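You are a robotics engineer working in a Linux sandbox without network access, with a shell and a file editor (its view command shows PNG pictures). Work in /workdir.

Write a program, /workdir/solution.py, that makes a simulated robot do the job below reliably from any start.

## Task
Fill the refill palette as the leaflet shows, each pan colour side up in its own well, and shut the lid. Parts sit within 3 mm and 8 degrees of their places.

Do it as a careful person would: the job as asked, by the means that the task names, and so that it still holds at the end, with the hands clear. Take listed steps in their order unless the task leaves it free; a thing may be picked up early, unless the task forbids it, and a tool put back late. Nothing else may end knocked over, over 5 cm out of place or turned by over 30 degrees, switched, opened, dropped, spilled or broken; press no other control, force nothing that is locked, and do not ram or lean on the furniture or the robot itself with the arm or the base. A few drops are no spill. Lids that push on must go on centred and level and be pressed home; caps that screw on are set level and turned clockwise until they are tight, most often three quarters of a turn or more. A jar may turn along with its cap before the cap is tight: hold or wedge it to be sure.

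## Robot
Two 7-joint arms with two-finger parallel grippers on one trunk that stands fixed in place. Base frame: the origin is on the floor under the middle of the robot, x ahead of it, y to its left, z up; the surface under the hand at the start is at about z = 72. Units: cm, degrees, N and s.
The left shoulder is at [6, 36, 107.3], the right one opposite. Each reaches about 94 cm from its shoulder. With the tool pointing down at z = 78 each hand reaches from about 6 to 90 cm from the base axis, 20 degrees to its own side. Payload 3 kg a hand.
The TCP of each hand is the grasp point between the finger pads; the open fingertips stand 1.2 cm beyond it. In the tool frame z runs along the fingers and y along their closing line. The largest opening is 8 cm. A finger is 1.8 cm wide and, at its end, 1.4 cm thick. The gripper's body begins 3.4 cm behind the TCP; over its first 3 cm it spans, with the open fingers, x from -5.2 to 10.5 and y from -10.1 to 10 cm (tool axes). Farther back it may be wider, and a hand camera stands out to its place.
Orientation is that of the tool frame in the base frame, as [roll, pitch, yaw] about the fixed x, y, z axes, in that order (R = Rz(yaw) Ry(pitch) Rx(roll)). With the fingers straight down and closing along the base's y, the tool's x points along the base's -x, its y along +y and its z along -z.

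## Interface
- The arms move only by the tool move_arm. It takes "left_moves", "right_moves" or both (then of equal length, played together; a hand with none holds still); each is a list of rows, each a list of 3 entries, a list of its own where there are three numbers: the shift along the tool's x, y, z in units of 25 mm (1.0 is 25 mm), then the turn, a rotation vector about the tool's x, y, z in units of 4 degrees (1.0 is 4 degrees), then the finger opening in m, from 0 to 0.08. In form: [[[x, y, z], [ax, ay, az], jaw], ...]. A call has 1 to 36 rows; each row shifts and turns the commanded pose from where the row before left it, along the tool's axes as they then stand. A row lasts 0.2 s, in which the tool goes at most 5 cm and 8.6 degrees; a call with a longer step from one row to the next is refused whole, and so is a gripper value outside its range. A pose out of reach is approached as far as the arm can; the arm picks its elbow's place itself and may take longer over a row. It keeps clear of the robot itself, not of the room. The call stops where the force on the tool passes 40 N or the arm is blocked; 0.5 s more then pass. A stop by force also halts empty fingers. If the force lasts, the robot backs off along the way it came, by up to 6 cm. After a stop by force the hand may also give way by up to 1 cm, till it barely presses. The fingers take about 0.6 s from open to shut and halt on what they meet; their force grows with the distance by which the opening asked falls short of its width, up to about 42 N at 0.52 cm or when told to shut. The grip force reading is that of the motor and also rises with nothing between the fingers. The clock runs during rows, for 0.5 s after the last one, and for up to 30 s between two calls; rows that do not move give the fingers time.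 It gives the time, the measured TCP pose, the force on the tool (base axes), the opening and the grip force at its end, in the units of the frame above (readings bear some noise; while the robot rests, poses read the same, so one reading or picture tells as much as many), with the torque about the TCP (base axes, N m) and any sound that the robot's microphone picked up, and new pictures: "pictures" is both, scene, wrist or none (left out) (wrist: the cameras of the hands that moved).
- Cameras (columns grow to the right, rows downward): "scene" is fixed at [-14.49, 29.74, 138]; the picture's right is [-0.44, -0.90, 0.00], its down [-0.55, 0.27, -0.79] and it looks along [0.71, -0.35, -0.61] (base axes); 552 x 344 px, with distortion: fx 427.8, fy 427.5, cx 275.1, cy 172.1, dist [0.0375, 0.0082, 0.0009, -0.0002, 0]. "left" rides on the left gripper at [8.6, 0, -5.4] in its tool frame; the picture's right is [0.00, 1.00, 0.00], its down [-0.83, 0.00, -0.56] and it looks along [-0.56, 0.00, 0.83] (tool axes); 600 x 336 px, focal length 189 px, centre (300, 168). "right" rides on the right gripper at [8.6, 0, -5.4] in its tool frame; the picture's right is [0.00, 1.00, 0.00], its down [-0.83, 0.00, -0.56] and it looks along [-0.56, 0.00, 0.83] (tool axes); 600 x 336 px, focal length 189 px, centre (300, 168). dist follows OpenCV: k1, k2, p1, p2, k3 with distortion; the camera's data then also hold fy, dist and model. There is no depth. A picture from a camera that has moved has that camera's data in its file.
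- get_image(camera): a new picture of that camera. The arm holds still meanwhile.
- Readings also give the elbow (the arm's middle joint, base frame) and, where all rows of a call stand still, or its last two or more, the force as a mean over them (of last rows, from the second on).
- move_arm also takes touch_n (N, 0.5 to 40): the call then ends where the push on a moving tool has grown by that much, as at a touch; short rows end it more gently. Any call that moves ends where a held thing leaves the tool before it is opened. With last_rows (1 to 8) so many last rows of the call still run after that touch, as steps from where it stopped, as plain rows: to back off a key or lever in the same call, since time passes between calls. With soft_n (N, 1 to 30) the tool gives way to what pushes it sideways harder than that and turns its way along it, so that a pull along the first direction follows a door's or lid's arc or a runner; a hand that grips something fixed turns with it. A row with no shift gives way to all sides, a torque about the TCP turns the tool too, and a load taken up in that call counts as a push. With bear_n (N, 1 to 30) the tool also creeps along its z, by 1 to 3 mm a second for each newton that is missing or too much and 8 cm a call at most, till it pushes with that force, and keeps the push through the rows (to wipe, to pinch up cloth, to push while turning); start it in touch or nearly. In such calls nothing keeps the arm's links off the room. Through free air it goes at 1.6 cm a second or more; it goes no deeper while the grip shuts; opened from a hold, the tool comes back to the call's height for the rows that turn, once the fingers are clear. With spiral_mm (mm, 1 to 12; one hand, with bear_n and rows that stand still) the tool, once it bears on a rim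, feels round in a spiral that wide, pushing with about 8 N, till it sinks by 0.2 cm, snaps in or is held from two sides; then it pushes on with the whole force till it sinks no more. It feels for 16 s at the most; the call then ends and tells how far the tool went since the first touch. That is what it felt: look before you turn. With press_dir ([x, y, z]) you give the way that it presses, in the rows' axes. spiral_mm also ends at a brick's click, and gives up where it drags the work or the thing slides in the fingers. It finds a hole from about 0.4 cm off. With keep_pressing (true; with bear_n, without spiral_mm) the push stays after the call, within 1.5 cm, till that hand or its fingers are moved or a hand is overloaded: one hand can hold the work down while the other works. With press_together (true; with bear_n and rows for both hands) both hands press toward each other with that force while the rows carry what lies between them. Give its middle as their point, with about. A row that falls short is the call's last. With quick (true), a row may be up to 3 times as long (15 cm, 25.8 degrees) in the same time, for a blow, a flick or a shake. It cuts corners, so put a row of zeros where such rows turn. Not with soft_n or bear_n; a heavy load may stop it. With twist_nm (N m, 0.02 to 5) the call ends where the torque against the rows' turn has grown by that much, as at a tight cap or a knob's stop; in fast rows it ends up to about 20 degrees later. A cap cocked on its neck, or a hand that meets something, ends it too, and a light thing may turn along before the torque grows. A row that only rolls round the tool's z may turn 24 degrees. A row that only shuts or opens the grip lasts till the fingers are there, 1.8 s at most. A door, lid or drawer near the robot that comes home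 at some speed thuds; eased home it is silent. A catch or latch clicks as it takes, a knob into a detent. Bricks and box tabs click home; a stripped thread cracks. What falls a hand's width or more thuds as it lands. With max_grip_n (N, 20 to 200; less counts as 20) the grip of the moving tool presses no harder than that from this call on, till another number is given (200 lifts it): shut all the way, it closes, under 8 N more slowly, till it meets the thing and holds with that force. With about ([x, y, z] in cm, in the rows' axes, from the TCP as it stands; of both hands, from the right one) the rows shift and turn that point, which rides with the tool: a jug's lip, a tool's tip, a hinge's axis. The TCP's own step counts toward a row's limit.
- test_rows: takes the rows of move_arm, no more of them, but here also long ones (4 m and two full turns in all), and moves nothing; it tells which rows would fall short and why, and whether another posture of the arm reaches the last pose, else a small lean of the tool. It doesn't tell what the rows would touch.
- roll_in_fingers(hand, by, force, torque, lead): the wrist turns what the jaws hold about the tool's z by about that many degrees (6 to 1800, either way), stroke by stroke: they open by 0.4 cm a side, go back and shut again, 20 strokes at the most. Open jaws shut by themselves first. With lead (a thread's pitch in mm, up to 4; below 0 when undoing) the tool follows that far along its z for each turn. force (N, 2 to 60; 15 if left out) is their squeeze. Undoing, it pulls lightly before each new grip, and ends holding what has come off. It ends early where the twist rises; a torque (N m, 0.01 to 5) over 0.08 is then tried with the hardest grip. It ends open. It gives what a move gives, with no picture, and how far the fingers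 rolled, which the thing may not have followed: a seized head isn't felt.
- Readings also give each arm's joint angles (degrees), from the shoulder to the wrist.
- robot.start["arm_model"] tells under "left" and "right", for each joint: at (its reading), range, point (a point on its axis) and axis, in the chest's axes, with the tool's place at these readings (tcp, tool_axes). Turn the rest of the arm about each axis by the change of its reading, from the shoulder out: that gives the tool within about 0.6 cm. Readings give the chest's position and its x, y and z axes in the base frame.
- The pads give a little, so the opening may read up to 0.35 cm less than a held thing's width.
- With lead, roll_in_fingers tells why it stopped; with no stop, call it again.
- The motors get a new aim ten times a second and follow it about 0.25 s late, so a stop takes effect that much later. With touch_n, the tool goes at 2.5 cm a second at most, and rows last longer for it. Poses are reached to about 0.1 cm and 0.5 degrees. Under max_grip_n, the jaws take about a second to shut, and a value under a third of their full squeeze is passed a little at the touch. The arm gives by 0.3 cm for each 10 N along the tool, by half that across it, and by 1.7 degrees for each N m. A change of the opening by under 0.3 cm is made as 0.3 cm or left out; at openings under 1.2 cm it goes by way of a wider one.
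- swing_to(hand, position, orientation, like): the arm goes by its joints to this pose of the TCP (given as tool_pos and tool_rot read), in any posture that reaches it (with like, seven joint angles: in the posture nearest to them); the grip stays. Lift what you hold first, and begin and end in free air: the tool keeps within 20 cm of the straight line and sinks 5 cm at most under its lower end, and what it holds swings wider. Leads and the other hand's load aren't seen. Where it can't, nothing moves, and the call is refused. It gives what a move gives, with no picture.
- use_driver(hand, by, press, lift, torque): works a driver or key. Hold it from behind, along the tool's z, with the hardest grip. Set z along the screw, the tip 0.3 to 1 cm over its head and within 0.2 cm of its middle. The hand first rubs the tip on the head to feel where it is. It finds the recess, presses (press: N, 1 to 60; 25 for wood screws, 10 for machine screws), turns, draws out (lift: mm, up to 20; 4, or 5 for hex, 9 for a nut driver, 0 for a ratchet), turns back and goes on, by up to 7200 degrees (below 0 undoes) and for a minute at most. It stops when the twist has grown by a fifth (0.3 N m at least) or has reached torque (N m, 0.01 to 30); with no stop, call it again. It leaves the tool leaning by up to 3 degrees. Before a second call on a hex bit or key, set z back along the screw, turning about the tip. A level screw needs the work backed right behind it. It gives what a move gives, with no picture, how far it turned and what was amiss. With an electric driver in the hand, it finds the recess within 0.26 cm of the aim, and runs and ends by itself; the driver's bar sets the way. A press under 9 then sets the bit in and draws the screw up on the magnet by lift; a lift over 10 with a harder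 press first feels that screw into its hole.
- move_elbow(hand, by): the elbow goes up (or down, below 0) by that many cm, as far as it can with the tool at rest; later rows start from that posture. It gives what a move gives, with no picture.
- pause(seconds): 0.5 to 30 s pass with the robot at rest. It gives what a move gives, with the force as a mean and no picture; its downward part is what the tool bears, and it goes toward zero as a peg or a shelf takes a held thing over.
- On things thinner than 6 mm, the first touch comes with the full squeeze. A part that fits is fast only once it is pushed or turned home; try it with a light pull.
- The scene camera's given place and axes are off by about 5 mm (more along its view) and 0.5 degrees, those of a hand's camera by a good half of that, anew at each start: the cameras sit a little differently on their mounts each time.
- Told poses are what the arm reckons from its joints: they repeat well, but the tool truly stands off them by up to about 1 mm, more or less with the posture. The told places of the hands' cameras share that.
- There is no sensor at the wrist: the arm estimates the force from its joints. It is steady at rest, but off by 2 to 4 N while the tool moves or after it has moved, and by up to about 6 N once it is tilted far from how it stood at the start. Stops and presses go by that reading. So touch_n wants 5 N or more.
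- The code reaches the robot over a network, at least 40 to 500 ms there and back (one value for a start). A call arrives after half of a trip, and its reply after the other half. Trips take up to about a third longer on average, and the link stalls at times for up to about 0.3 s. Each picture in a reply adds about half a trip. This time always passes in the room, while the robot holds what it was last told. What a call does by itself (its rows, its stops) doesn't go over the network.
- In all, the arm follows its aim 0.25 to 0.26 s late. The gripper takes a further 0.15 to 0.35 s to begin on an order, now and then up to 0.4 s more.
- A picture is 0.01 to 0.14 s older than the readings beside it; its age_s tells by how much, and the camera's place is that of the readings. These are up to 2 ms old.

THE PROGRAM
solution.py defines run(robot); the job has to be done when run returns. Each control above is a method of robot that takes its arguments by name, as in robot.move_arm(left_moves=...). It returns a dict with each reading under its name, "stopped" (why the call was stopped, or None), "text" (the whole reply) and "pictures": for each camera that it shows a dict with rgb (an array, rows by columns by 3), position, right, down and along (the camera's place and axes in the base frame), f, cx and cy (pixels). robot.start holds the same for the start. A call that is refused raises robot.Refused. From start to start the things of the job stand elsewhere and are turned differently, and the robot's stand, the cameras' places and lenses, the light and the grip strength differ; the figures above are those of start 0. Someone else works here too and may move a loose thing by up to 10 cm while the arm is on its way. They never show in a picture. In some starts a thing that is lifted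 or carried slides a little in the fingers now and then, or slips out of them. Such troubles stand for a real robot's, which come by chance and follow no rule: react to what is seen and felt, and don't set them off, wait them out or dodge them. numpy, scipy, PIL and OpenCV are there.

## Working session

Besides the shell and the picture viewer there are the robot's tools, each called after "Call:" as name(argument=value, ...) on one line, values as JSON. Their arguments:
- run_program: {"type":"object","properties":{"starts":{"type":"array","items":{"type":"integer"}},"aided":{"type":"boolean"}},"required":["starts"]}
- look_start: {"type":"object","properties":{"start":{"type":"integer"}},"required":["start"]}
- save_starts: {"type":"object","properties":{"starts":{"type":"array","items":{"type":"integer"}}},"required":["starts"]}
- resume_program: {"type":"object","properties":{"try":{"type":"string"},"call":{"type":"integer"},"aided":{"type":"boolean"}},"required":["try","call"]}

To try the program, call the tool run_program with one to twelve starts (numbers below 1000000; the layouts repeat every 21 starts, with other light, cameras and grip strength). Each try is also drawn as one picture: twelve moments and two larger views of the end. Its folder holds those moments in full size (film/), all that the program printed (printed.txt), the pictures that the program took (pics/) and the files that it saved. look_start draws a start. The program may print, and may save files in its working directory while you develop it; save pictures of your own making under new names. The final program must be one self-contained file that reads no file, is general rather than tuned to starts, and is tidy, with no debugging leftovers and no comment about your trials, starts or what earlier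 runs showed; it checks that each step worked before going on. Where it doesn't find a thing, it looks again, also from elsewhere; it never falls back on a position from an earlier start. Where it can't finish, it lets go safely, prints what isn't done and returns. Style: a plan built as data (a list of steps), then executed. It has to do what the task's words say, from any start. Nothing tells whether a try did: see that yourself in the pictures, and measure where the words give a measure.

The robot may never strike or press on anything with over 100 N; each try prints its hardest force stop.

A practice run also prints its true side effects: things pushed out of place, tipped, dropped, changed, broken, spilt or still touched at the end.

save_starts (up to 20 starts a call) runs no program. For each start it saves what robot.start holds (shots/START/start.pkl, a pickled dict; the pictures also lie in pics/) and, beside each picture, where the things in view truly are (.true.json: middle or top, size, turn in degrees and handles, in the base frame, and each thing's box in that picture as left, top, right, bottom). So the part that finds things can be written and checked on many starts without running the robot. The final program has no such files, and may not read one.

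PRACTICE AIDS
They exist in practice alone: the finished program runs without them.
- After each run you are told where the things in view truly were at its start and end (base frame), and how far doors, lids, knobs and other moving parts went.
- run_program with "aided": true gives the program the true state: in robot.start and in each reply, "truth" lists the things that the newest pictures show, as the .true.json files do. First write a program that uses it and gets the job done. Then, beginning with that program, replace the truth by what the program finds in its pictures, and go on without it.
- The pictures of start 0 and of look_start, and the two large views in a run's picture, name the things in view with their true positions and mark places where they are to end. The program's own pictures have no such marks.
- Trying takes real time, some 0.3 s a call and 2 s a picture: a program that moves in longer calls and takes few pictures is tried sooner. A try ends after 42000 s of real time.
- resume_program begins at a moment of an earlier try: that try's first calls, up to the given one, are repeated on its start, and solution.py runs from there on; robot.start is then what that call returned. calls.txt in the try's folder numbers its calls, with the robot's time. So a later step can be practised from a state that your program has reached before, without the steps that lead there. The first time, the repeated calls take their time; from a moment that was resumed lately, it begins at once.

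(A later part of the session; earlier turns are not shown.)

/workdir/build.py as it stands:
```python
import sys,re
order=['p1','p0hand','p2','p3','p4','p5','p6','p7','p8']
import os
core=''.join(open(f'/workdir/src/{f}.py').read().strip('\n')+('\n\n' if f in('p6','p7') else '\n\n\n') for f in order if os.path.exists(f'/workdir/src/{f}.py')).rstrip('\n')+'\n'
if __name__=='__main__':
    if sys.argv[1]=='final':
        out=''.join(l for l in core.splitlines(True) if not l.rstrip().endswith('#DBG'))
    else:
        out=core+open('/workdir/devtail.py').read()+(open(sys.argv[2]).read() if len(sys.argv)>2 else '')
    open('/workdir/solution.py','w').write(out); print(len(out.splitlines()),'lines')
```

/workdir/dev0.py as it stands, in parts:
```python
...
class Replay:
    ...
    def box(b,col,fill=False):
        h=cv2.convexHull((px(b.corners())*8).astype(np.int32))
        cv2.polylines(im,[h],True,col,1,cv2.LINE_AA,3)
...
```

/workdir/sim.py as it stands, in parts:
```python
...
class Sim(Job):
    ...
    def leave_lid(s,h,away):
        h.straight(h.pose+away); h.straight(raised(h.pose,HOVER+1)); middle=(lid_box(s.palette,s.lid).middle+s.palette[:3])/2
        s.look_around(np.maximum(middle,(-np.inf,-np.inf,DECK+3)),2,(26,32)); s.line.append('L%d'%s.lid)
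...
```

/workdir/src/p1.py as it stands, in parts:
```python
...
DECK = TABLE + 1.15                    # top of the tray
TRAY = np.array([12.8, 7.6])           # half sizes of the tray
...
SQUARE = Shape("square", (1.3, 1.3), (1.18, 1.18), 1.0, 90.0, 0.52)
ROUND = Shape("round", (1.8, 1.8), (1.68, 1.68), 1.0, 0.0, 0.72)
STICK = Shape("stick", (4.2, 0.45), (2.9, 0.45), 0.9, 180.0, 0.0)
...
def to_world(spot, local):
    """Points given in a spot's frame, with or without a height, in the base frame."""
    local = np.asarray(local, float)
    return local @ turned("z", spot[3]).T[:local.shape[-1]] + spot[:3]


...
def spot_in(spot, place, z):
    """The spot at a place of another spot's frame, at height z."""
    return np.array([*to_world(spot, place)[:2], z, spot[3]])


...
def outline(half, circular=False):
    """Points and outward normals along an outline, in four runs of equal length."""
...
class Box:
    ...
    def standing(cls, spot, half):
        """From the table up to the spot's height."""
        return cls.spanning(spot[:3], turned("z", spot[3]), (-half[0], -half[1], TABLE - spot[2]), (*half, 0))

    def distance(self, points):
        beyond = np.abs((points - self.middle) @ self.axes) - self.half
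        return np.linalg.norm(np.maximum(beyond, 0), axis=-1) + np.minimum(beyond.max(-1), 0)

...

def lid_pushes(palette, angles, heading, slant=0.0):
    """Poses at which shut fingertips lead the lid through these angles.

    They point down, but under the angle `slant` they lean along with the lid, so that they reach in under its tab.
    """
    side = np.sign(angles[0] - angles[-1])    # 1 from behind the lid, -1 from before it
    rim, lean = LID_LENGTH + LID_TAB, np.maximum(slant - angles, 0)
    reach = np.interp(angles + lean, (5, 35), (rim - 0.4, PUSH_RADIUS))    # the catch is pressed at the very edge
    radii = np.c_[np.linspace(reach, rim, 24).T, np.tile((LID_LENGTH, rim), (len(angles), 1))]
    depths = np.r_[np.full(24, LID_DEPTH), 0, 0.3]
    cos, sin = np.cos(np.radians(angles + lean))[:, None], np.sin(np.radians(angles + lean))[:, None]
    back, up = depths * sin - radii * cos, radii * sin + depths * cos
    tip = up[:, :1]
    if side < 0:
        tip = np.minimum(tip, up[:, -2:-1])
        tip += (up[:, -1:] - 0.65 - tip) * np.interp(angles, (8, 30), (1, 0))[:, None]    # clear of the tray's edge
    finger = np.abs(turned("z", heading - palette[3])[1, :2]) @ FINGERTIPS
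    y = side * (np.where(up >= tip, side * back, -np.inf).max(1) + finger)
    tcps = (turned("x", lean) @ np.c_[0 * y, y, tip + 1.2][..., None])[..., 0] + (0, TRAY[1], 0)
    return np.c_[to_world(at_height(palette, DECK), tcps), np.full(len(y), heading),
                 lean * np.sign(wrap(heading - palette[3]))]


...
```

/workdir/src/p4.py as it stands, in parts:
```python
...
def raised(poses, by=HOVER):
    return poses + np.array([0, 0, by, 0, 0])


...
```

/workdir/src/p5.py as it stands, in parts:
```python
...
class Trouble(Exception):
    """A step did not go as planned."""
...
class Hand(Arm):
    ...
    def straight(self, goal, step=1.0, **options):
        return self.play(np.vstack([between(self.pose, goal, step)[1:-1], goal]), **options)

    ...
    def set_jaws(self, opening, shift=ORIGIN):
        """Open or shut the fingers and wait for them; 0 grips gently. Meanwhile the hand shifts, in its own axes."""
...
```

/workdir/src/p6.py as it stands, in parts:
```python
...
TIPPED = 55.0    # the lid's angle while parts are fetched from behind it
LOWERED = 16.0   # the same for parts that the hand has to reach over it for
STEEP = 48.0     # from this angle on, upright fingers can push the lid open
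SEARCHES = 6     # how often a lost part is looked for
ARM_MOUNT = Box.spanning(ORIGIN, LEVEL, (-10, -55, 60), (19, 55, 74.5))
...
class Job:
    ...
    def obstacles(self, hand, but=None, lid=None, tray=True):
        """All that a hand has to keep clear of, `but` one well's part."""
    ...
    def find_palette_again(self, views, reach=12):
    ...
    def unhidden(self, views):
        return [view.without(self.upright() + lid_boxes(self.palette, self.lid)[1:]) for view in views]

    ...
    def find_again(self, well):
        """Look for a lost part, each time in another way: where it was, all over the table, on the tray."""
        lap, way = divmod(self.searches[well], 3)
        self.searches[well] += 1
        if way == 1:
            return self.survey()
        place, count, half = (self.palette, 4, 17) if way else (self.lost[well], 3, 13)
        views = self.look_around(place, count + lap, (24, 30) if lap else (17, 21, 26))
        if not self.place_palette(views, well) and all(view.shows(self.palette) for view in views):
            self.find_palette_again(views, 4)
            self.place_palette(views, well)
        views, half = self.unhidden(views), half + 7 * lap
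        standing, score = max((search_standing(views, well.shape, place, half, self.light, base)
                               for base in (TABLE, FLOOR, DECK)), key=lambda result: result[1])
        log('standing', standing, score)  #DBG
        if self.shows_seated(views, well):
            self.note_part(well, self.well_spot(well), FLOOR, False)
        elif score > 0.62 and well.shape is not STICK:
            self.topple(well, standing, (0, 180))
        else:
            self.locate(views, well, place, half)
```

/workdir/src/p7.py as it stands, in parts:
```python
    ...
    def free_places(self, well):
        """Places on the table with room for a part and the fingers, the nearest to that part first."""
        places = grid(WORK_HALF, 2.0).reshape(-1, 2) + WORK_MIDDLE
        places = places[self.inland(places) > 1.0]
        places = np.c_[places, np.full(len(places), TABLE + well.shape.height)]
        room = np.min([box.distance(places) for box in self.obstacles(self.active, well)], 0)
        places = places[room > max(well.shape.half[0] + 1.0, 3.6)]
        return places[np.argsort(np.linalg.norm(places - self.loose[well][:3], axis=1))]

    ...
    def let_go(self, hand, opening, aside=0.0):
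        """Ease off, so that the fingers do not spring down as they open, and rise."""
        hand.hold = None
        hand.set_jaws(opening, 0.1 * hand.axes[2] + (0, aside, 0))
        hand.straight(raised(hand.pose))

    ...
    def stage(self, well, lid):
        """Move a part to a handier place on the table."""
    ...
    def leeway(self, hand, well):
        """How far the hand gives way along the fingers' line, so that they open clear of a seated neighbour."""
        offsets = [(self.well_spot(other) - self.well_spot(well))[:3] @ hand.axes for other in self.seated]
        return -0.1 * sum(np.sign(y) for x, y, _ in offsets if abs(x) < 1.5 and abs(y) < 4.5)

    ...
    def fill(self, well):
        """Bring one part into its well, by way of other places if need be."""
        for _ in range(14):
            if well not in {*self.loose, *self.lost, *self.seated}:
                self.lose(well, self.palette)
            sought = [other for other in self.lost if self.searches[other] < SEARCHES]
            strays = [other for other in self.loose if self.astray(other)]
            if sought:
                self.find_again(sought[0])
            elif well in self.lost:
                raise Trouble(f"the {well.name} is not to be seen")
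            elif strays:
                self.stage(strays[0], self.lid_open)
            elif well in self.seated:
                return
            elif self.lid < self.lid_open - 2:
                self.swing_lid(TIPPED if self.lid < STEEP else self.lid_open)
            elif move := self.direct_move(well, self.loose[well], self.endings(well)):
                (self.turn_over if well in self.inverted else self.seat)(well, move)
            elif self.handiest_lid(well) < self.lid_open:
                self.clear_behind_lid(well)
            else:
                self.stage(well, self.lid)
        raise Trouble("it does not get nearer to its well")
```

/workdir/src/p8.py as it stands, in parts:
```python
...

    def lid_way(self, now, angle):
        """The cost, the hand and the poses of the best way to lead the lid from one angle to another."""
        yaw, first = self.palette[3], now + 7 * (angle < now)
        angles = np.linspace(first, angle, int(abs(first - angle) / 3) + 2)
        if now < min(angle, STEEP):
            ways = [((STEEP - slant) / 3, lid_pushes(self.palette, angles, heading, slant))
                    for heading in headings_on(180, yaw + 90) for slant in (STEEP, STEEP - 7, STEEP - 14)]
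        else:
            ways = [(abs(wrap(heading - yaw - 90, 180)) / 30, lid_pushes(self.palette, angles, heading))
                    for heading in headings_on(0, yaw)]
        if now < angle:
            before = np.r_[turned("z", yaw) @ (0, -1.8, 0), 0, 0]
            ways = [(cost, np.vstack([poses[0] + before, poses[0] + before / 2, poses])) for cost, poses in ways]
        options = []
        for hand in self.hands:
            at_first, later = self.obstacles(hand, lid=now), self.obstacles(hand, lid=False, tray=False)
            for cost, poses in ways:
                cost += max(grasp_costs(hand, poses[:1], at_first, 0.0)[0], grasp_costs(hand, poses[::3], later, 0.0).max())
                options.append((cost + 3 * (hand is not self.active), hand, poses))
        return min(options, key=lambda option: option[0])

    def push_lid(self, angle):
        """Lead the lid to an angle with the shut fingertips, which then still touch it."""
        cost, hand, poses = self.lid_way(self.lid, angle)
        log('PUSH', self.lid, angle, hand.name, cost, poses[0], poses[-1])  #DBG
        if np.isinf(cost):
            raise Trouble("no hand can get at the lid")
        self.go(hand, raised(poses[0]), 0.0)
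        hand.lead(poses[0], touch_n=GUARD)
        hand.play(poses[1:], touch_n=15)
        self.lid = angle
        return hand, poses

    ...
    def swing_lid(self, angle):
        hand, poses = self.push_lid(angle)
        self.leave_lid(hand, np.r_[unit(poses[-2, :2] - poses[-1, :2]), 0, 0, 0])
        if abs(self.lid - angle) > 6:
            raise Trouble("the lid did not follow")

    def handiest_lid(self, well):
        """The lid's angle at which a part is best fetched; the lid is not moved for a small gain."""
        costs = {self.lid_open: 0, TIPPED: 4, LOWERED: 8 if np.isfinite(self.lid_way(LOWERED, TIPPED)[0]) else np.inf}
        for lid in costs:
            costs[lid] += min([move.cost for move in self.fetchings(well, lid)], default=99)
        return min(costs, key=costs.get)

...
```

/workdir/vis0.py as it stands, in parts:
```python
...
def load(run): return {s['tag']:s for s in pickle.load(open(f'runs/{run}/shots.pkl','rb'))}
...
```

View /workdir/v/a.png

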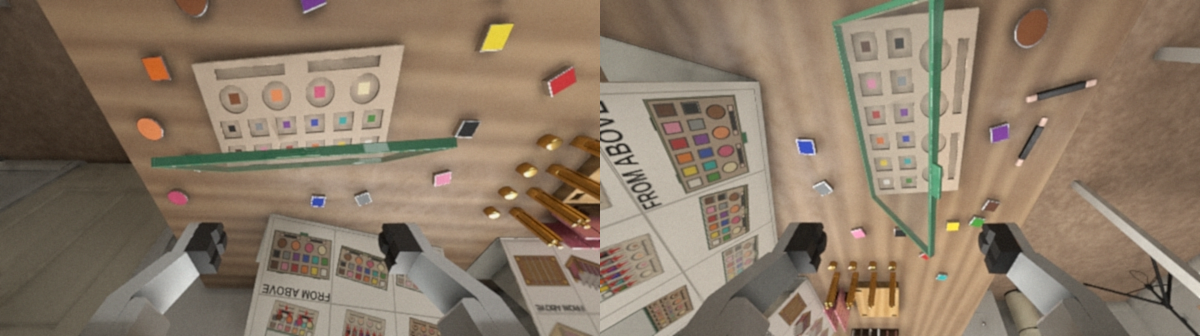

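```bash
cd /workdir && cat sub.py && python - <<'EOF'
def sub(f,a,b):
    s=open('src/'+f).read(); assert s.count(a)==1,(f,a,s.count(a)); open('src/'+f,'w').write(s.replace(a,b))
sub('p6.py','''LOWERED = 16.0   # the same for parts that the hand has to reach over it for
STEEP = 48.0     # from this angle on, upright fingers can push the lid open
''','''LOWERED = 16.0   # how far it is pushed down for parts that the hand has to reach over it for
STEEP = 48.0     # under this angle the lid sinks onto its catch, and only leaning fingers lift it
''')
sub('p8.py','''        self.find_palette_again(views, 4)
''','''        self.find_palette_again(self.unhidden(views), 4)
''')
sub('p8.py','''        if abs(self.lid - angle) > 6:
            raise Trouble("the lid did not follow")
''','''        if abs(max(self.lid, LOWERED) - angle) > 6:
            raise Trouble("the lid did not follow")

    def open_lid(self):
        """Bring the lid a stage further up, or else take away a part that keeps the fingers from its tab."""
        angle = TIPPED if self.lid < STEEP else self.lid_open
        gaps = {well: tab_lane(self.palette).distance(spot[:3]) - well.shape.half[0]
                for well, spot in self.loose.items()}
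        if min(gaps.values(), default=np.inf) < 2 and np.isinf(self.lid_way(angle)[0]):
            self.stage(min(gaps, key=gaps.get), self.lid_open)
        else:
            self.swing_lid(angle)
''')
sub('p8.py','LOWERED: 8 if np.isfinite(self.lid_way(LOWERED, TIPPED)[0]) else np.inf}','LOWERED: 20}')
sub('p8.py','''    def lid_way(self, now, angle):
        """The cost, the hand and the poses of the best way to lead the lid from one angle to another."""
        yaw, first = self.palette[3], now + 7 * (angle < now)
''','''    def lid_way(self, angle):
        """The cost, the hand and the poses of the best way to lead the lid to an angle."""
        yaw, now = self.palette[3], self.lid
        first = now + 7 * (angle < now)
''')
sub('p8.py','self.lid_way(self.lid, angle)','self.lid_way(angle)')
sub('p8.py','self.obstacles(hand, lid=now), self','self.obstacles(hand), self')
sub('p7.py','self.swing_lid(TIPPED if self.lid < STEEP else self.lid_open)','self.open_lid()')
sub('p7.py','''        room = np.min([box.distance(places) for box in self.obstacles(self.active, well)], 0)
''','''        boxes = self.obstacles(self.active, well) + [tab_lane(self.palette)] * (self.lid < STEEP)
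        room = np.min([box.distance(places) for box in boxes], 0)
''')
sub('p1.py','''def lid_pushes(''','''def tab_lane(palette):
    """The strip of table over which the fingers come in under the tab of the lowered lid."""
    return Box.standing(spot_in(palette, (0, -TRAY[1] - 5.5), DECK), (1.0, 5.5))


def lid_pushes(''')
EOF
sed -i "s/h.straight(h.pose+away); h.straight(raised(h.pose,HOVER+1)); middle/s.lid=3.3 if 1<s.lid<STEEP else s.lid; h.straight(h.pose+away); h.straight(raised(h.pose,HOVER+1)); middle/" sim.py
python build.py dev; export OMP_NUM_THREADS=1; (python sim.py 8 > v/sim_a.txt 2>&1 & python sim.py 14 > v/sim_b.txt 2>&1; wait; cat v/sim_a.txt v/sim_b.txt)
```

```text
def sub(f,*pairs):
    f='/workdir/src/'+f+'.py'; p=open(f).read()
    for a,b in pairs:
        assert p.count(a)==1,(f,a,p.count(a)); p=p.replace(a,b)
    open(f,'w').write(p)
2084 lines
8 [whit r t35 k-8] llll [pink r t-10] l L55 [brow r t-10] [gree r t0] [blue r t-10] L3 [seco r t0] L55 L111 lr [tealr t42] lrl [grey l t35 k45] lllrllll L0 70s
14 L55 [whit l t10] [oran r t0] [blue r t0] L3 [pink l t28 k8] [grey l t20] [firs l t10] [seco l t0] [purp l t-10] L55 L112 llllllllllllllllll L0 61s
```

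```bash
cd /workdir && python - <<'EOF'
from sub import sub
sub('p8',('''        gaps = {well: tab_lane(self.palette).distance(spot[:3]) - well.shape.half[0]
                for well, spot in self.loose.items()}
        if min(gaps.values(), default=np.inf) < 2 and''','''        gaps = {well: tab_lane(self.palette).distance(to_world(spot, outline(well.shape.half)[0])).min()
                for well, spot in self.loose.items()}
        if min(gaps.values(), default=np.inf) < 2 and'''))
EOF
python build.py dev; OMP_NUM_THREADS=1 python sim.py 14
```

```text
2084 lines
14 L55 [whit l t10] [oran r t0] [blue r t0] L3 [pink l t28 k8] [grey l t20] [seco l t0] [purp l t-10] L55 L112 llllllllllllllllll L0 58s
```

Call:
run_program(starts=[14,8,15,16,19], aided=true)

```text
start 14: the program ran to its end; ended at 1263 s after 645 calls; force stops 1, the hardest at 40 N; side effects: none; picture: runs/025_start14/film.png
truly, at the start (base frame, cm): refill palette middle [62.9, 6.4, 72.6], turned -130.0 degrees; white eyeshadow pan middle [73.2, -6.6, 72.5], turned 170.0 degrees; yellow eyeshadow pan middle [72.2, 28.9, 72.5], turned 139.0 degrees; orange eyeshadow pan middle [62.1, -12.2, 72.5], turned 74.0 degrees; red eyeshadow pan middle [83.3, 33.5, 72.5], turned 180.0 degrees; pink eyeshadow pan middle [88.4, 16.3, 72.5], turned -115.0 degrees; brown eyeshadow pan middle [63.2, 29.2, 72.5], turned 31.0 degrees; green eyeshadow pan middle [67.7, 31.4, 72.5], turned -151.0 degrees; teal eyeshadow pan middle [87.1, 44.5, 72.5], turned -61.0 degrees; blue eyeshadow pan middle [77.2, -2.9, 72.5], turned 131.0 degrees; purple eyeshadow pan middle [54.5, 16.4, 72.5], turned 64.0 degrees; grey eyeshadow pan middle [82.7, 3.7, 72.5], turned 163.0 degrees; black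 eyeshadow pan middle [81.7, 22.7, 72.5], turned -47.0 degrees; highlighter pan middle [35.4, 4.4, 72.5], turned 83.0 degrees; rose blush pan middle [57.8, -21.2, 72.5], turned 38.0 degrees; peach blush pan middle [48.6, -10.8, 72.5], turned -90.0 degrees
truly, at the end (base frame, cm): refill palette middle [63.4, 6.6, 72.6], turned -130.0 degrees; white eyeshadow pan middle [73.9, 11.2, 73.2], turned 140.0 degrees; yellow eyeshadow pan middle [71.3, 8.0, 73.2], turned 140.0 degrees; orange eyeshadow pan middle [68.7, 4.9, 73.2], turned 140.0 degrees; red eyeshadow pan middle [66.0, 1.7, 73.2], turned 140.0 degrees; pink eyeshadow pan middle [63.5, -1.4, 73.2], turned -130.0 degrees; brown eyeshadow pan middle [60.7, -4.6, 73.2], turned -40.0 degrees; green eyeshadow pan middle [70.9, 13.7, 73.2], turned -130.0 degrees; teal eyeshadow pan middle [68.2, 10.6, 73.2], turned -130.0 degrees; blue eyeshadow pan middle [65.6, 7.5, 73.2], turned 140.0 degrees; purple eyeshadow pan middle [63.0, 4.3, 73.2], turned 50.0 degrees; grey eyeshadow pan middle [60.4, 1.2, 73.2], turned 140.0 degrees; black eyeshadow pan middle [57.7, -2.0, 73.2], turned -40.0 degrees; highlighter pan middle [66.7, 15.3, 73.1], turned 88.0 degrees; rose blush pan middle [63.0, 10.8, 73.1], turned 72.0 degrees; peach blush pan middle [59.3, 6.3, 73.1], turned -85.0 degrees
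The palette is filled and its lid is shut.
645 calls; slips 0 troubles 0 ['stops so far: 1, the hardest at 40 N']

start 8: the program ran to its end; ended at 1382 s after 629 calls; force stops 0; side effects: none; picture: runs/025_start8/film.png
truly, at the start (base frame, cm): refill palette middle [57.9, -6.0, 72.6], turned 180.0 degrees; white eyeshadow pan middle [86.0, -8.7, 72.5], turned -8.0 degrees; yellow eyeshadow pan middle [77.5, 1.0, 72.5], turned -57.0 degrees; orange eyeshadow pan middle [78.6, 16.5, 72.5], turned -120.0 degrees; red eyeshadow pan middle [50.3, 7.4, 72.5], turned -158.0 degrees; pink eyeshadow pan middle [76.6, -13.7, 72.5], turned 21.0 degrees; brown eyeshadow pan middle [72.6, -20.5, 72.5], turned 82.0 degrees; green eyeshadow pan middle [59.4, -22.8, 72.5], turned -128.0 degrees; teal eyeshadow pan middle [85.8, -1.0, 72.5], turned -170.0 degrees; blue eyeshadow pan middle [83.9, -21.7, 72.5], turned 16.0 degrees; purple eyeshadow pan middle [84.3, 11.9, 72.5], turned -88.0 degrees; grey eyeshadow pan middle [86.7, 4.3, 72.5], turned -58.0 degrees; black eyeshadow pan middle [72.8, 4.8, 72.5], turned 98.0 degrees; highlighter pan middle [34.5, -20.4, 72.5], turned 87.0 degrees; rose blush pan middle [66.9, 10.1, 72.5], turned 33.0 degrees; peach blush pan middle [58.6, 9.3, 72.5], turned 80.0 degrees
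truly, at the end (base frame, cm): refill palette middle [58.6, -6.0, 72.6], turned 180.0 degrees; white eyeshadow pan middle [68.8, -11.2, 73.2], turned 0.0 degrees; yellow eyeshadow pan middle [64.7, -11.3, 73.2], turned -90.0 degrees; orange eyeshadow pan middle [60.6, -11.2, 73.2], turned -90.0 degrees; red eyeshadow pan middle [56.5, -11.2, 73.2], turned -90.0 degrees; pink eyeshadow pan middle [52.4, -11.2, 73.2], turned 90.0 degrees; brown eyeshadow pan middle [48.3, -11.2, 73.2], turned 90.0 degrees; green eyeshadow pan middle [68.8, -7.2, 73.2], turned 180.0 degrees; teal eyeshadow pan middle [64.7, -7.3, 73.2], turned 180.0 degrees; blue eyeshadow pan middle [60.6, -7.3, 73.2], turned 0.0 degrees; purple eyeshadow pan middle [56.6, -7.2, 73.2], turned 0.0 degrees; grey eyeshadow pan middle [52.5, -7.2, 73.2], turned 0.0 degrees; black eyeshadow pan middle [48.3, -7.1, 73.2], turned 90.0 degrees; highlighter pan middle [67.2, -3.0, 73.1], turned 117.0 degrees; rose blush pan middle [61.4, -3.0, 73.1], turned 33.0 degrees; peach blush pan middle [55.6, -3.0, 73.1], turned 80.0 degrees
The palette is filled and its lid is shut.
629 calls; slips 0 troubles 2 []

start 15: the program ran to its end; ended at 1102 s after 624 calls; force stops 0; side effects: none; picture: runs/025_start15/film.png
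truly, at the start (base frame, cm): refill palette middle [47.0, -2.1, 72.6], turned -170.0 degrees; white eyeshadow pan middle [72.1, 4.3, 72.5], turned 8.0 degrees; yellow eyeshadow pan middle [61.9, 15.2, 72.5], turned 100.0 degrees; orange eyeshadow pan middle [48.1, -18.5, 72.5], turned -103.0 degrees; red eyeshadow pan middle [70.3, -17.0, 72.5], turned -76.0 degrees; pink eyeshadow pan middle [64.8, -16.9, 72.5], turned -62.0 degrees; brown eyeshadow pan middle [65.9, 6.1, 72.5], turned 173.0 degrees; green eyeshadow pan middle [75.4, -3.0, 72.5], turned 156.0 degrees; teal eyeshadow pan middle [76.9, -17.5, 72.5], turned 105.0 degrees; blue eyeshadow pan middle [65.3, -8.7, 72.5], turned -66.0 degrees; purple eyeshadow pan middle [80.2, -11.1, 72.5], turned 63.0 degrees; grey eyeshadow pan middle [82.1, 8.1, 72.5], turned -136.0 degrees; black eyeshadow pan middle [59.0, -17.4, 72.5], turned 120.0 degrees; highlighter pan middle [28.2, 4.6, 72.5], turned -19.0 degrees; rose blush pan middle [28.8, -9.0, 72.5], turned 78.0 degrees; peach blush pan middle [37.2, 14.4, 72.5], turned 36.0 degrees
truly, at the end (base frame, cm): refill palette middle [47.8, -1.8, 72.6], turned -169.0 degrees; white eyeshadow pan middle [58.8, -5.0, 73.2], turned 11.0 degrees; yellow eyeshadow pan middle [54.8, -5.7, 73.2], turned 101.0 degrees; orange eyeshadow pan middle [50.8, -6.5, 73.2], turned -79.0 degrees; red eyeshadow pan middle [46.8, -7.3, 73.2], turned -79.0 degrees; pink eyeshadow pan middle [42.7, -8.0, 73.2], turned 11.0 degrees; brown eyeshadow pan middle [38.7, -8.8, 73.2], turned 101.0 degrees; green eyeshadow pan middle [58.1, -1.0, 73.2], turned 101.0 degrees; teal eyeshadow pan middle [54.1, -1.9, 73.2], turned 101.0 degrees; blue eyeshadow pan middle [50.1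, -2.5, 73.2], turned 11.0 degrees; purple eyeshadow pan middle [46.1, -3.3, 73.2], turned 11.0 degrees; grey eyeshadow pan middle [42.1, -4.1, 73.2], turned -169.0 degrees; black eyeshadow pan middle [37.9, -4.8, 73.2], turned 101.0 degrees; highlighter pan middle [55.8, 2.7, 73.1], turned -23.0 degrees; rose blush pan middle [50.2, 1.7, 73.1], turned 73.0 degrees; peach blush pan middle [44.5, 0.6, 73.1], turned 32.0 degrees
The palette is filled and its lid is shut.
624 calls; slips 2 troubles 3 []

start 16: the program ran to its end; ended at 1258 s after 622 calls; force stops 0; side effects: none; picture: runs/025_start16/film.png
truly, at the start (base frame, cm): refill palette middle [47.8, -2.7, 72.6], turned 178.0 degrees; white eyeshadow pan middle [63.7, 11.8, 72.5], turned 39.0 degrees; yellow eyeshadow pan middle [71.2, 13.8, 72.5], turned -122.0 degrees; orange eyeshadow pan middle [67.8, 4.6, 72.5], turned -159.0 degrees; red eyeshadow pan middle [66.7, -1.6, 72.5], turned -101.0 degrees; pink eyeshadow pan middle [77.6, 9.8, 72.5], turned 18.0 degrees; brown eyeshadow pan middle [83.1, -19.1, 72.5], turned 19.0 degrees; green eyeshadow pan middle [76.8, -17.5, 72.5], turned -16.0 degrees; teal eyeshadow pan middle [78.0, 20.3, 72.5], turned -64.0 degrees; blue eyeshadow pan middle [73.3, -12.0, 72.5], turned -125.0 degrees; purple eyeshadow pan middle [80.4, 4.5, 72.5], turned 9.0 degrees; grey eyeshadow pan middle [75.7, -3.0, 72.5], turned -115.0 degrees; black eyeshadow pan middle [86.4, 17.6, 72.5], turned -121.0 degrees; highlighter pan middle [51.3, -17.6, 72.5], turned -143.0 degrees; rose blush pan middle [56.9, 17.7, 72.5], turned -51.0 degrees; peach blush pan middle [36.5, -19.3, 72.5], turned 21.0 degrees
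truly, at the end (base frame, cm): refill palette middle [48.3, -2.6, 72.6], turned 178.0 degrees; white eyeshadow pan middle [58.3, -8.2, 73.2], turned -2.0 degrees; yellow eyeshadow pan middle [54.2, -8.0, 73.2], turned -92.0 degrees; orange eyeshadow pan middle [50.1, -7.9, 73.2], turned 178.0 degrees; red eyeshadow pan middle [46.0, -7.7, 73.2], turned -92.0 degrees; pink eyeshadow pan middle [42.0, -7.6, 73.2], turned -2.0 degrees; brown eyeshadow pan middle [37.8, -7.4, 73.2], turned -2.0 degrees; green eyeshadow pan middle [58.5, -4.2, 73.2], turned 88.0 degrees; teal eyeshadow pan middle [54.4, -4.0, 73.2], turned -92.0 degrees; blue eyeshadow pan middle [50.3, -3.9, 73.2], turned -2.0 degrees; purple eyeshadow pan middle [46.2, -3.8, 73.2], turned -92.0 degrees; grey eyeshadow pan middle [42.1, -3.6, 73.2], turned 178.0 degrees; black eyeshadow pan middle [38.0, -3.5, 73.2], turned -92.0 degrees; highlighter pan middle [57.2, 0.1, 73.1], turned -125.0 degrees; rose blush pan middle [51.3, 0.3, 73.1], turned -53.0 degrees; peach blush pan middle [45.5, 0.6, 73.1], turned 21.0 degrees
The palette is filled and its lid is shut.
622 calls; slips 2 troubles 2 []

start 19: the program ran to its end; ended at 1472 s after 772 calls; force stops 0; side effects: none; picture: runs/025_start19/film.png
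truly, at the start (base frame, cm): refill palette middle [57.0, -0.9, 72.6], turned 77.0 degrees; white eyeshadow pan middle [72.6, -6.7, 72.5], turned -150.0 degrees; yellow eyeshadow pan middle [80.5, 1.4, 72.5], turned -67.0 degrees; orange eyeshadow pan middle [78.8, -14.1, 72.5], turned -97.0 degrees; red eyeshadow pan middle [79.6, -6.1, 72.5], turned -67.0 degrees; pink eyeshadow pan middle [56.1, -21.2, 72.5], turned 163.0 degrees; brown eyeshadow pan middle [79.1, 8.8, 72.5], turned -85.0 degrees; green eyeshadow pan middle [83.8, -13.8, 72.5], turned -164.0 degrees; teal eyeshadow pan middle [72.3, 3.6, 72.5], turned 134.0 degrees; blue eyeshadow pan middle [77.6, 13.7, 72.5], turned 89.0 degrees; purple eyeshadow pan middle [68.3, -21.9, 72.5], turned 15.0 degrees; grey eyeshadow pan middle [79.3, -19.8, 72.5], turned -117.0 degrees; black eyeshadow pan middle [72.6, 14.9, 72.5], turned -37.0 degrees; highlighter pan middle [42.3, -8.8, 72.5], turned 10.0 degrees; rose blush pan middle [34.6, -5.6, 72.5], turned -151.0 degrees; peach blush pan middle [31.7, -14.8, 72.5], turned -145.0 degrees
truly, at the end (base frame, cm): refill palette middle [56.7, -1.8, 72.6], turned 77.0 degrees; white eyeshadow pan middle [49.5, -10.6, 73.2], turned -103.0 degrees; yellow eyeshadow pan middle [50.3, -6.6, 73.2], turned -103.0 degrees; orange eyeshadow pan middle [51.2, -2.6, 73.2], turned 77.0 degrees; red eyeshadow pan middle [52.1, 1.4, 73.2], turned 78.0 degrees; pink eyeshadow pan middle [53.0, 5.4, 73.2], turned 167.0 degrees; brown eyeshadow pan middle [53.9, 9.4, 73.2], turned 167.0 degrees; green eyeshadow pan middle [53.3, -11.5, 73.2], turned -12.0 degrees; teal eyeshadow pan middle [54.2, -7.5, 73.2], turned 168.0 degrees; blue eyeshadow pan middle [55.1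, -3.5, 73.2], turned 77.0 degrees; purple eyeshadow pan middle [56.0, 0.5, 73.2], turned 77.0 degrees; grey eyeshadow pan middle [56.9, 4.4, 73.2], turned -103.0 degrees; black eyeshadow pan middle [57.8, 8.5, 73.2], turned -103.0 degrees; highlighter pan middle [57.8, -10.9, 73.1], turned 12.0 degrees; rose blush pan middle [59.1, -5.3, 73.1], turned -179.0 degrees; peach blush pan middle [60.2, 0.4, 73.1], turned -144.0 degrees
The palette is filled and its lid is shut.
772 calls; slips 2 troubles 4 []
```

```bash
cd /workdir && cp -r src src_c8b && ./rs 025 "FOUND|SLIP|TROUBLE|click|thud|real" ; python - <<'EOF'
import pickle
st,R=pickle.load(open('/workdir/runs/025_start14/rec.pkl','rb'))
for i,(n,kw,o) in enumerate(R):
    if 'stops so far: 1' in o.get('text',''): print(i+1,n,{k:v for k,v in kw.items() if 'moves' not in k},o['text'][:900]); break
EOF
```

```text
== 025_start14
[250] FOUND white pan [73.68 10.71 73.65 229.68] 72.65 False
[334] FOUND pink pan [63.22 -1.63 73.65 229.81] 72.65 False
[427] FOUND blue pan [65.42 7.29 73.65 230.49] 72.65 False
[469] FOUND purple pan [62.88 4.21 73.65 230.56] 72.65 False
[565] FOUND highlighter [66.65 15.22 73.65 230.15] 72.65 False
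[635] play right 28 [57.75 11.32 75.32 140.1 0.] err [-0.08 0.08 2.27 -0.01 0.] 0.00 [-1.4, 0.7, 2.7] 
[645] real 864.17 cpu 109.55
== 025_start15
[333] TROUBLE purple pan it lay otherwise than it had seemed
[344] SLIP purple pan [80.11 -11.16 76.26 144.28 -9.9] 
[344] TROUBLE purple pan the part slipped out
[353] FOUND purple pan [80.36 -11.35 72.95 52.71] 72.99 False
[443] FOUND first applicator [52.39 5.35 73.55 190.46] 72.65 False
[451] SLIP second applicator [35.08 8.98 76.42 202.2 0.] 
[451] TROUBLE second applicator the part slipped out
[459] FOUND second applicator [32.05 12.28 73. 36.37] 73.25 False
[482] FOUND second applicator [40.99 3.18 73.55 190.48] 72.65 False
[557] FOUND rose blush [50.09 1.7 73.65 190.69] 72.65 False
[610] FOUND grey pan [42. -4.09 73.65 190.66] 72.65 False
[616] play left 27 [46.42 5.34 75.33 101. 0.] err [-0.07 0.04 2.28 0.34 0.] 0.00 [-0.6, 0.9, 1.2] 
[624] real 826.44 cpu 122.50
== 025_start16
[89] FOUND yellow pan [53.77 -8.12 73.65 177.98] 72.65 False
[114] FOUND orange pan [49.67 -7.98 73.65 177.98] 72.65 False
[192] FOUND brown pan [37.67 -7.52 73.65 178.05] 72.65 False
[204] SLIP green pan [62.84 -2.39 76.77 269.78 11.9] 
[204] TROUBLE green pan the part slipped out
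[211] FOUND green pan [64.28 -2.22 72.97 -1.28] 73.02 False
[309] FOUND purple pan [46.03 -3.8 73.65 178.05] 72.65 False
[340] FOUND grey pan [41.94 -3.63 73.65 177.98] 72.65 False
[435] SLIP highlighter [66.13 6.73 76.19 297.22 9.9] 
[435] TROUBLE highlighter the part slipped out
[444] FOUND highlighter [70.19 5.35 73.06 -2.62] 73.14 False
[485] FOUND highlighter [57.06 0.18 73.65 177.93] 72.65 False
[516] FOUND rose blush [51.25 0.37 73.65 177.95] 72.65 False
[613] play left 25 [48.37 4.57 75.26 87.7 -0.1] err [-0.1 0. 2.21 -0.16 -0.1] 0.00 [0.2, 0.6, -0.2] 
[622] real 871.59 cpu 94.48
== 025_start19
[78] FOUND white pan [49.7 -9.81 73.65 77.08] 72.65 False
[149] TROUBLE yellow pan it does not go into its well
[217] FOUND orange pan [51.48 -1.92 73.65 77.18] 72.65 False
[250] FOUND red pan [52.36 1.91 73.65 77.25] 72.65 False
[332] FOUND green pan [53.59 -11.17 73.65 77.51] 72.65 False
[414] TROUBLE blue pan it does not go into its well
[449] FOUND blue pan [55.23 -3.21 73.65 77.37] 72.65 False
[520] SLIP first applicator [61.74 -8.82 74.85 77.3 -0.1] 
[520] TROUBLE first applicator the part slipped out
[529] FOUND first applicator [61.51 -8.8 73.55 77.31] 72.65 False
[546] SLIP second applicator [39.91 11.16 94.52 212.67 -18.] 
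[546] TROUBLE second applicator the part slipped out
[553] FOUND second applicator [39.55 10.35 72.83 49.03] 72.99 False
[646] FOUND second applicator [64.06 2.53 73.55 77.3] 72.65 False
[720] FOUND peach blush [60.3 0.41 73.65 77.26] 72.65 False
[758] FOUND first applicator [61.51 -8.81 73.55 77.25] 72.65 False
[764] play left 27 [63.85 -3.41 75.32 -12.8 0.2] err [0.09 -0.04 2.27 -0.05 0.2] 0.00 [0.5, 0.0, 4.5] 
[772] real 1009.12 cpu 125.44
== 025_start8
[64] TROUBLE white pan it was not where it had been
[72] FOUND white pan [73.99 12. 72.96 70.54] 72.98 False
[99] FOUND white pan [68.07 -11.25 73.65 179.93] 72.65 False
[132] FOUND yellow pan [64.15 -11.19 73.65 180.15] 72.65 False
[423] TROUBLE purple pan it lay otherwise than it had seemed
[615] FOUND grey pan [52.36 -7.2 73.65 179.76] 72.65 False
[621] play left 28 [58.52 1.22 75.33 89.8 0.1] err [-0.02 0.04 2.28 0.04 0.1] 0.00 [-0.3, 2.6, 1.5] 
[629] real 917.11 cpu 124.16
140 move_arm {'max_grip_n': 20} time_s: 347.6
left_tool_pos: [85.87, 26.03, 73.51]
left_tool_rot: [-179.9, -28.1, -1.9]
left_wrist_force: [1.4, -1.9, 0.5]
left_mean force: [6.28, -0.84, 3.69]
left_wrist_torque: [-0.15, 0.07, -0.02]
left_width: 3.65
left_grasp_force: 0.9
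left_joint angles: [12.9, 67.2, -6.8, 73.7, 7.7, 11.6, -177.3]
left_elbow: [37.71, 29.82, 111.99]
right_tool_pos: [34.19, -35.04, 114.04]
right_tool_rot: [179.9, -0.2, -179.9]
right_wrist_force: [-0.2, 1.0, 1.5]
right_mean force: [-1.17, 0.82, 1.66]
right_wrist_torque: [-0.13, 0.07, 0.06]
right_width: 8.0
right_grasp_force: 0.1
right_joint angles: [-2.5, -52.0, 3.3, 151.9, 2.7, 80.3, -1.1]
right_elbow: [-13.79, -34.59, 133.18]
left joints allow a turn about the tool's z of: [60.0, -320.0]
chest position: [-0.0, -0.01, 107.29]
chest axes: [[1.0, -0.0001, 0.0], [0.0001, 1.0, 0.0], [0.0, 0.0, 1.0]]
stops so far: 1, the hardest at 40 N
stopped in row 3 (lef
```

```bash
cd /workdir && W=260 ./lg 025_start14 126 143; python - <<'EOF'
import pickle
st,R=pickle.load(open('/workdir/runs/025_start14/rec.pkl','rb'))
print(R[139][2]['text'][880:])
EOF
```

```text
[126] play left 30 [86.93 17.06 78.67 -15.4 27.1] err [0.1 0.05 0.03 0.08 0.01] 3.63 [-0.9, -0.7, -0.7] t 326.60 sw 13.09 ey 32.39 twist 13.46 
[126] elbow [13.1 -11.7 -7.8 -3.9 0. 3.9 7.8 11.7] [0 2 2 2 2 2 1 0] [1.43 0.76 0.45 0.14 0.36 0.69 1.01 1.32] 3 [13.56 -1.43 -18.21 0.86 33.77 -1.59 -18.65]
swung 3 [0.03 -0.04 0.05 0.05 0.] [-1.81 0.49 2.5 -0.37 -4.27 0.45 2.27] None 327.80
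swung 3 [-0.05 0.05 -0.02 0. 0.] [-1.2 0.08 1.59 0.01 -2.53 0.12 1.38] None 329.10
swung 3 [0.02 -0.05 -0.04 0. 0.] [-1.76 0.13 2.41 -0.06 -4.27 -0.01 2.35] None 330.20
[130] play left 2 [88.56 16.49 77.48 -22.01 27.9] err [-0.04 0.09 0.02 -0.01 -0.1] 3.63 [0.4, -0.2, -0.5] t 331.40 sw 2.81 ey 29.20 twist -0.42 
[131] jaws 3.98 3.93 0.00 None [88.64 16.41 77.48 -22.05 27.9]
[132] fit square [88.43 16.28 73. 64.8] [-0.19 0.08] 4.80 [1. 1. 1. 0.33] 0.03
[133] play left 4 [88.45 16.28 74.8 -17.44 28.2] err [0.02 0. 0.04 -0.24 0.2] 3.93 [-0.6, 0.3, 0.6] t 335.00 sw 0.30 ey 28.50 twist -1.35 
[134] play left 4 [88.38 16.3 73.69 -17.11 28.] err [-0.05 0.02 -0.07 0.1 -0.] 3.93 [-0.5, -1.0, 0.0] t 336.60 sw -0.20 ey 28.28 twist -1.47 
[135] jaws 0.00 2.54 17.10 None [88.38 16.3 73.7 -17.11 28.]
[135] held [-0.28 0.01 0.64 81.9] [-0.05 0.02 -0.06 0.1 -0.] None
[136] play left 3 [88.36 16.28 76.45 -17.11 28.] err [-0.07 0. -0.01 0.1 -0.] 2.54 [0.1, -0.7, -0.5] t 340.30 sw -0.00 ey 28.39 twist -1.30 
[136] way [[86.0, 26.0, 76.5, -2.0, 28.0]] ends [5. 3.31]
[137] play left 6 [86.08 25.99 76.49 -1.79 27.8] err [0.08 -0.01 0.03 0.21 -0.2] 2.54 [-0.8, -1.0, 0.4] t 342.40 sw -6.55 ey 29.80 twist -7.84 
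[138] play left 2 [86.07 26.02 74.78 -2.31 28.1] err [0.07 0.02 0.02 -0.31 0.1] 2.54 [-0.1, -0.4, 0.0] t 343.80 sw -6.45 ey 29.81 twist -7.66 
[139] play left 9 [85.99 26.02 73.71 -1.81 28.1] err [-0.01 0.02 0.25 0.19 0.1] 2.54 [0.4, -0.8, 5.0] t 346.40 sw -6.65 ey 29.71 twist -7.82 
[139] put [-0.01 0.02 -0.05 0.19 0.1] [86.05 26.02 73.01 -1.81]
[140] jaws 3.64 3.65 0.90 stopped in row 3 (left hand): the force on the tool passed its limit at 40 N (the readings are from after the stop) [85.87 26.03 73.51 -1.85 28.1]
[141] play left 4 [85.91 26.01 77.15 -1.81 28.1] err [0.04 -0.02 -0.06 0.05 0.] 3.64 [0.2, -0.3, -1.1] t 349.10 sw -6.28 ey 29.81 twist -7.24 
[141] STAGE grey pan left G20,0 0 [82.9 3.8 73.72 -20. 20.] [76. 24. 73.72 20. 20.] 22.18
[141] way [[82.9, 3.8, 77.4, -20.0, 20.0]] ends [3.26 3.54]
[142] play left 8 [82.85 3.8 77.58 -20.03 20.] err [-0.05 0. 0.16 -0.03 -0.] 3.64 [-1.0, -1.2, -1.0] t 362.80 sw -2.00 ey 23.02 twist -0.98 
[143] fit square [82.73 3.7 73. 72.48] [-0.15 0.13] 2.48 [1. 1. 1. 1.] 0.04
topped in row 3 (left hand): the force on the tool passed its limit at 40 N (the readings are from after the stop); the commanded pose is now the measured one
```

```bash
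cd /workdir && python - <<'EOF'
from sub import sub
sub('p7',('''    def let_go(self, hand, opening, aside=0.0):
        """Ease off, so that the fingers do not spring down as they open, and rise."""
        hand.hold = None
        hand.set_jaws(opening, 0.1 * hand.axes[2] + (0, aside, 0))''','''    def let_go(self, hand, opening, ease, aside=0.0):
        """Ease off, so that the fingers do not spring down as they open, and rise."""
        hand.hold = None
        hand.set_jaws(opening, ease * hand.axes[2] + (0, aside, 0))'''),
('hand.straight(raised(pose, -0.3), 0.16, touch_n=6)','hand.straight(raised(pose, -0.2), 0.16, touch_n=6)'),
('self.let_go(hand, hand.width + 1.1)','self.let_go(hand, hand.width + 1.1, 0.2)'),
('''        self.let_go(hand, 2 * shape.half[1] + {SQUARE: 0.22, ROUND: 0.3, STICK: 0.8}[shape], self.leeway(hand, well))
''','''        opening = 2 * shape.half[1] + {SQUARE: 0.22, ROUND: 0.3, STICK: 0.8}[shape]
        self.let_go(hand, opening, 0.1, self.leeway(hand, well))
'''))
EOF
python build.py dev
```

```text
2085 lines
```

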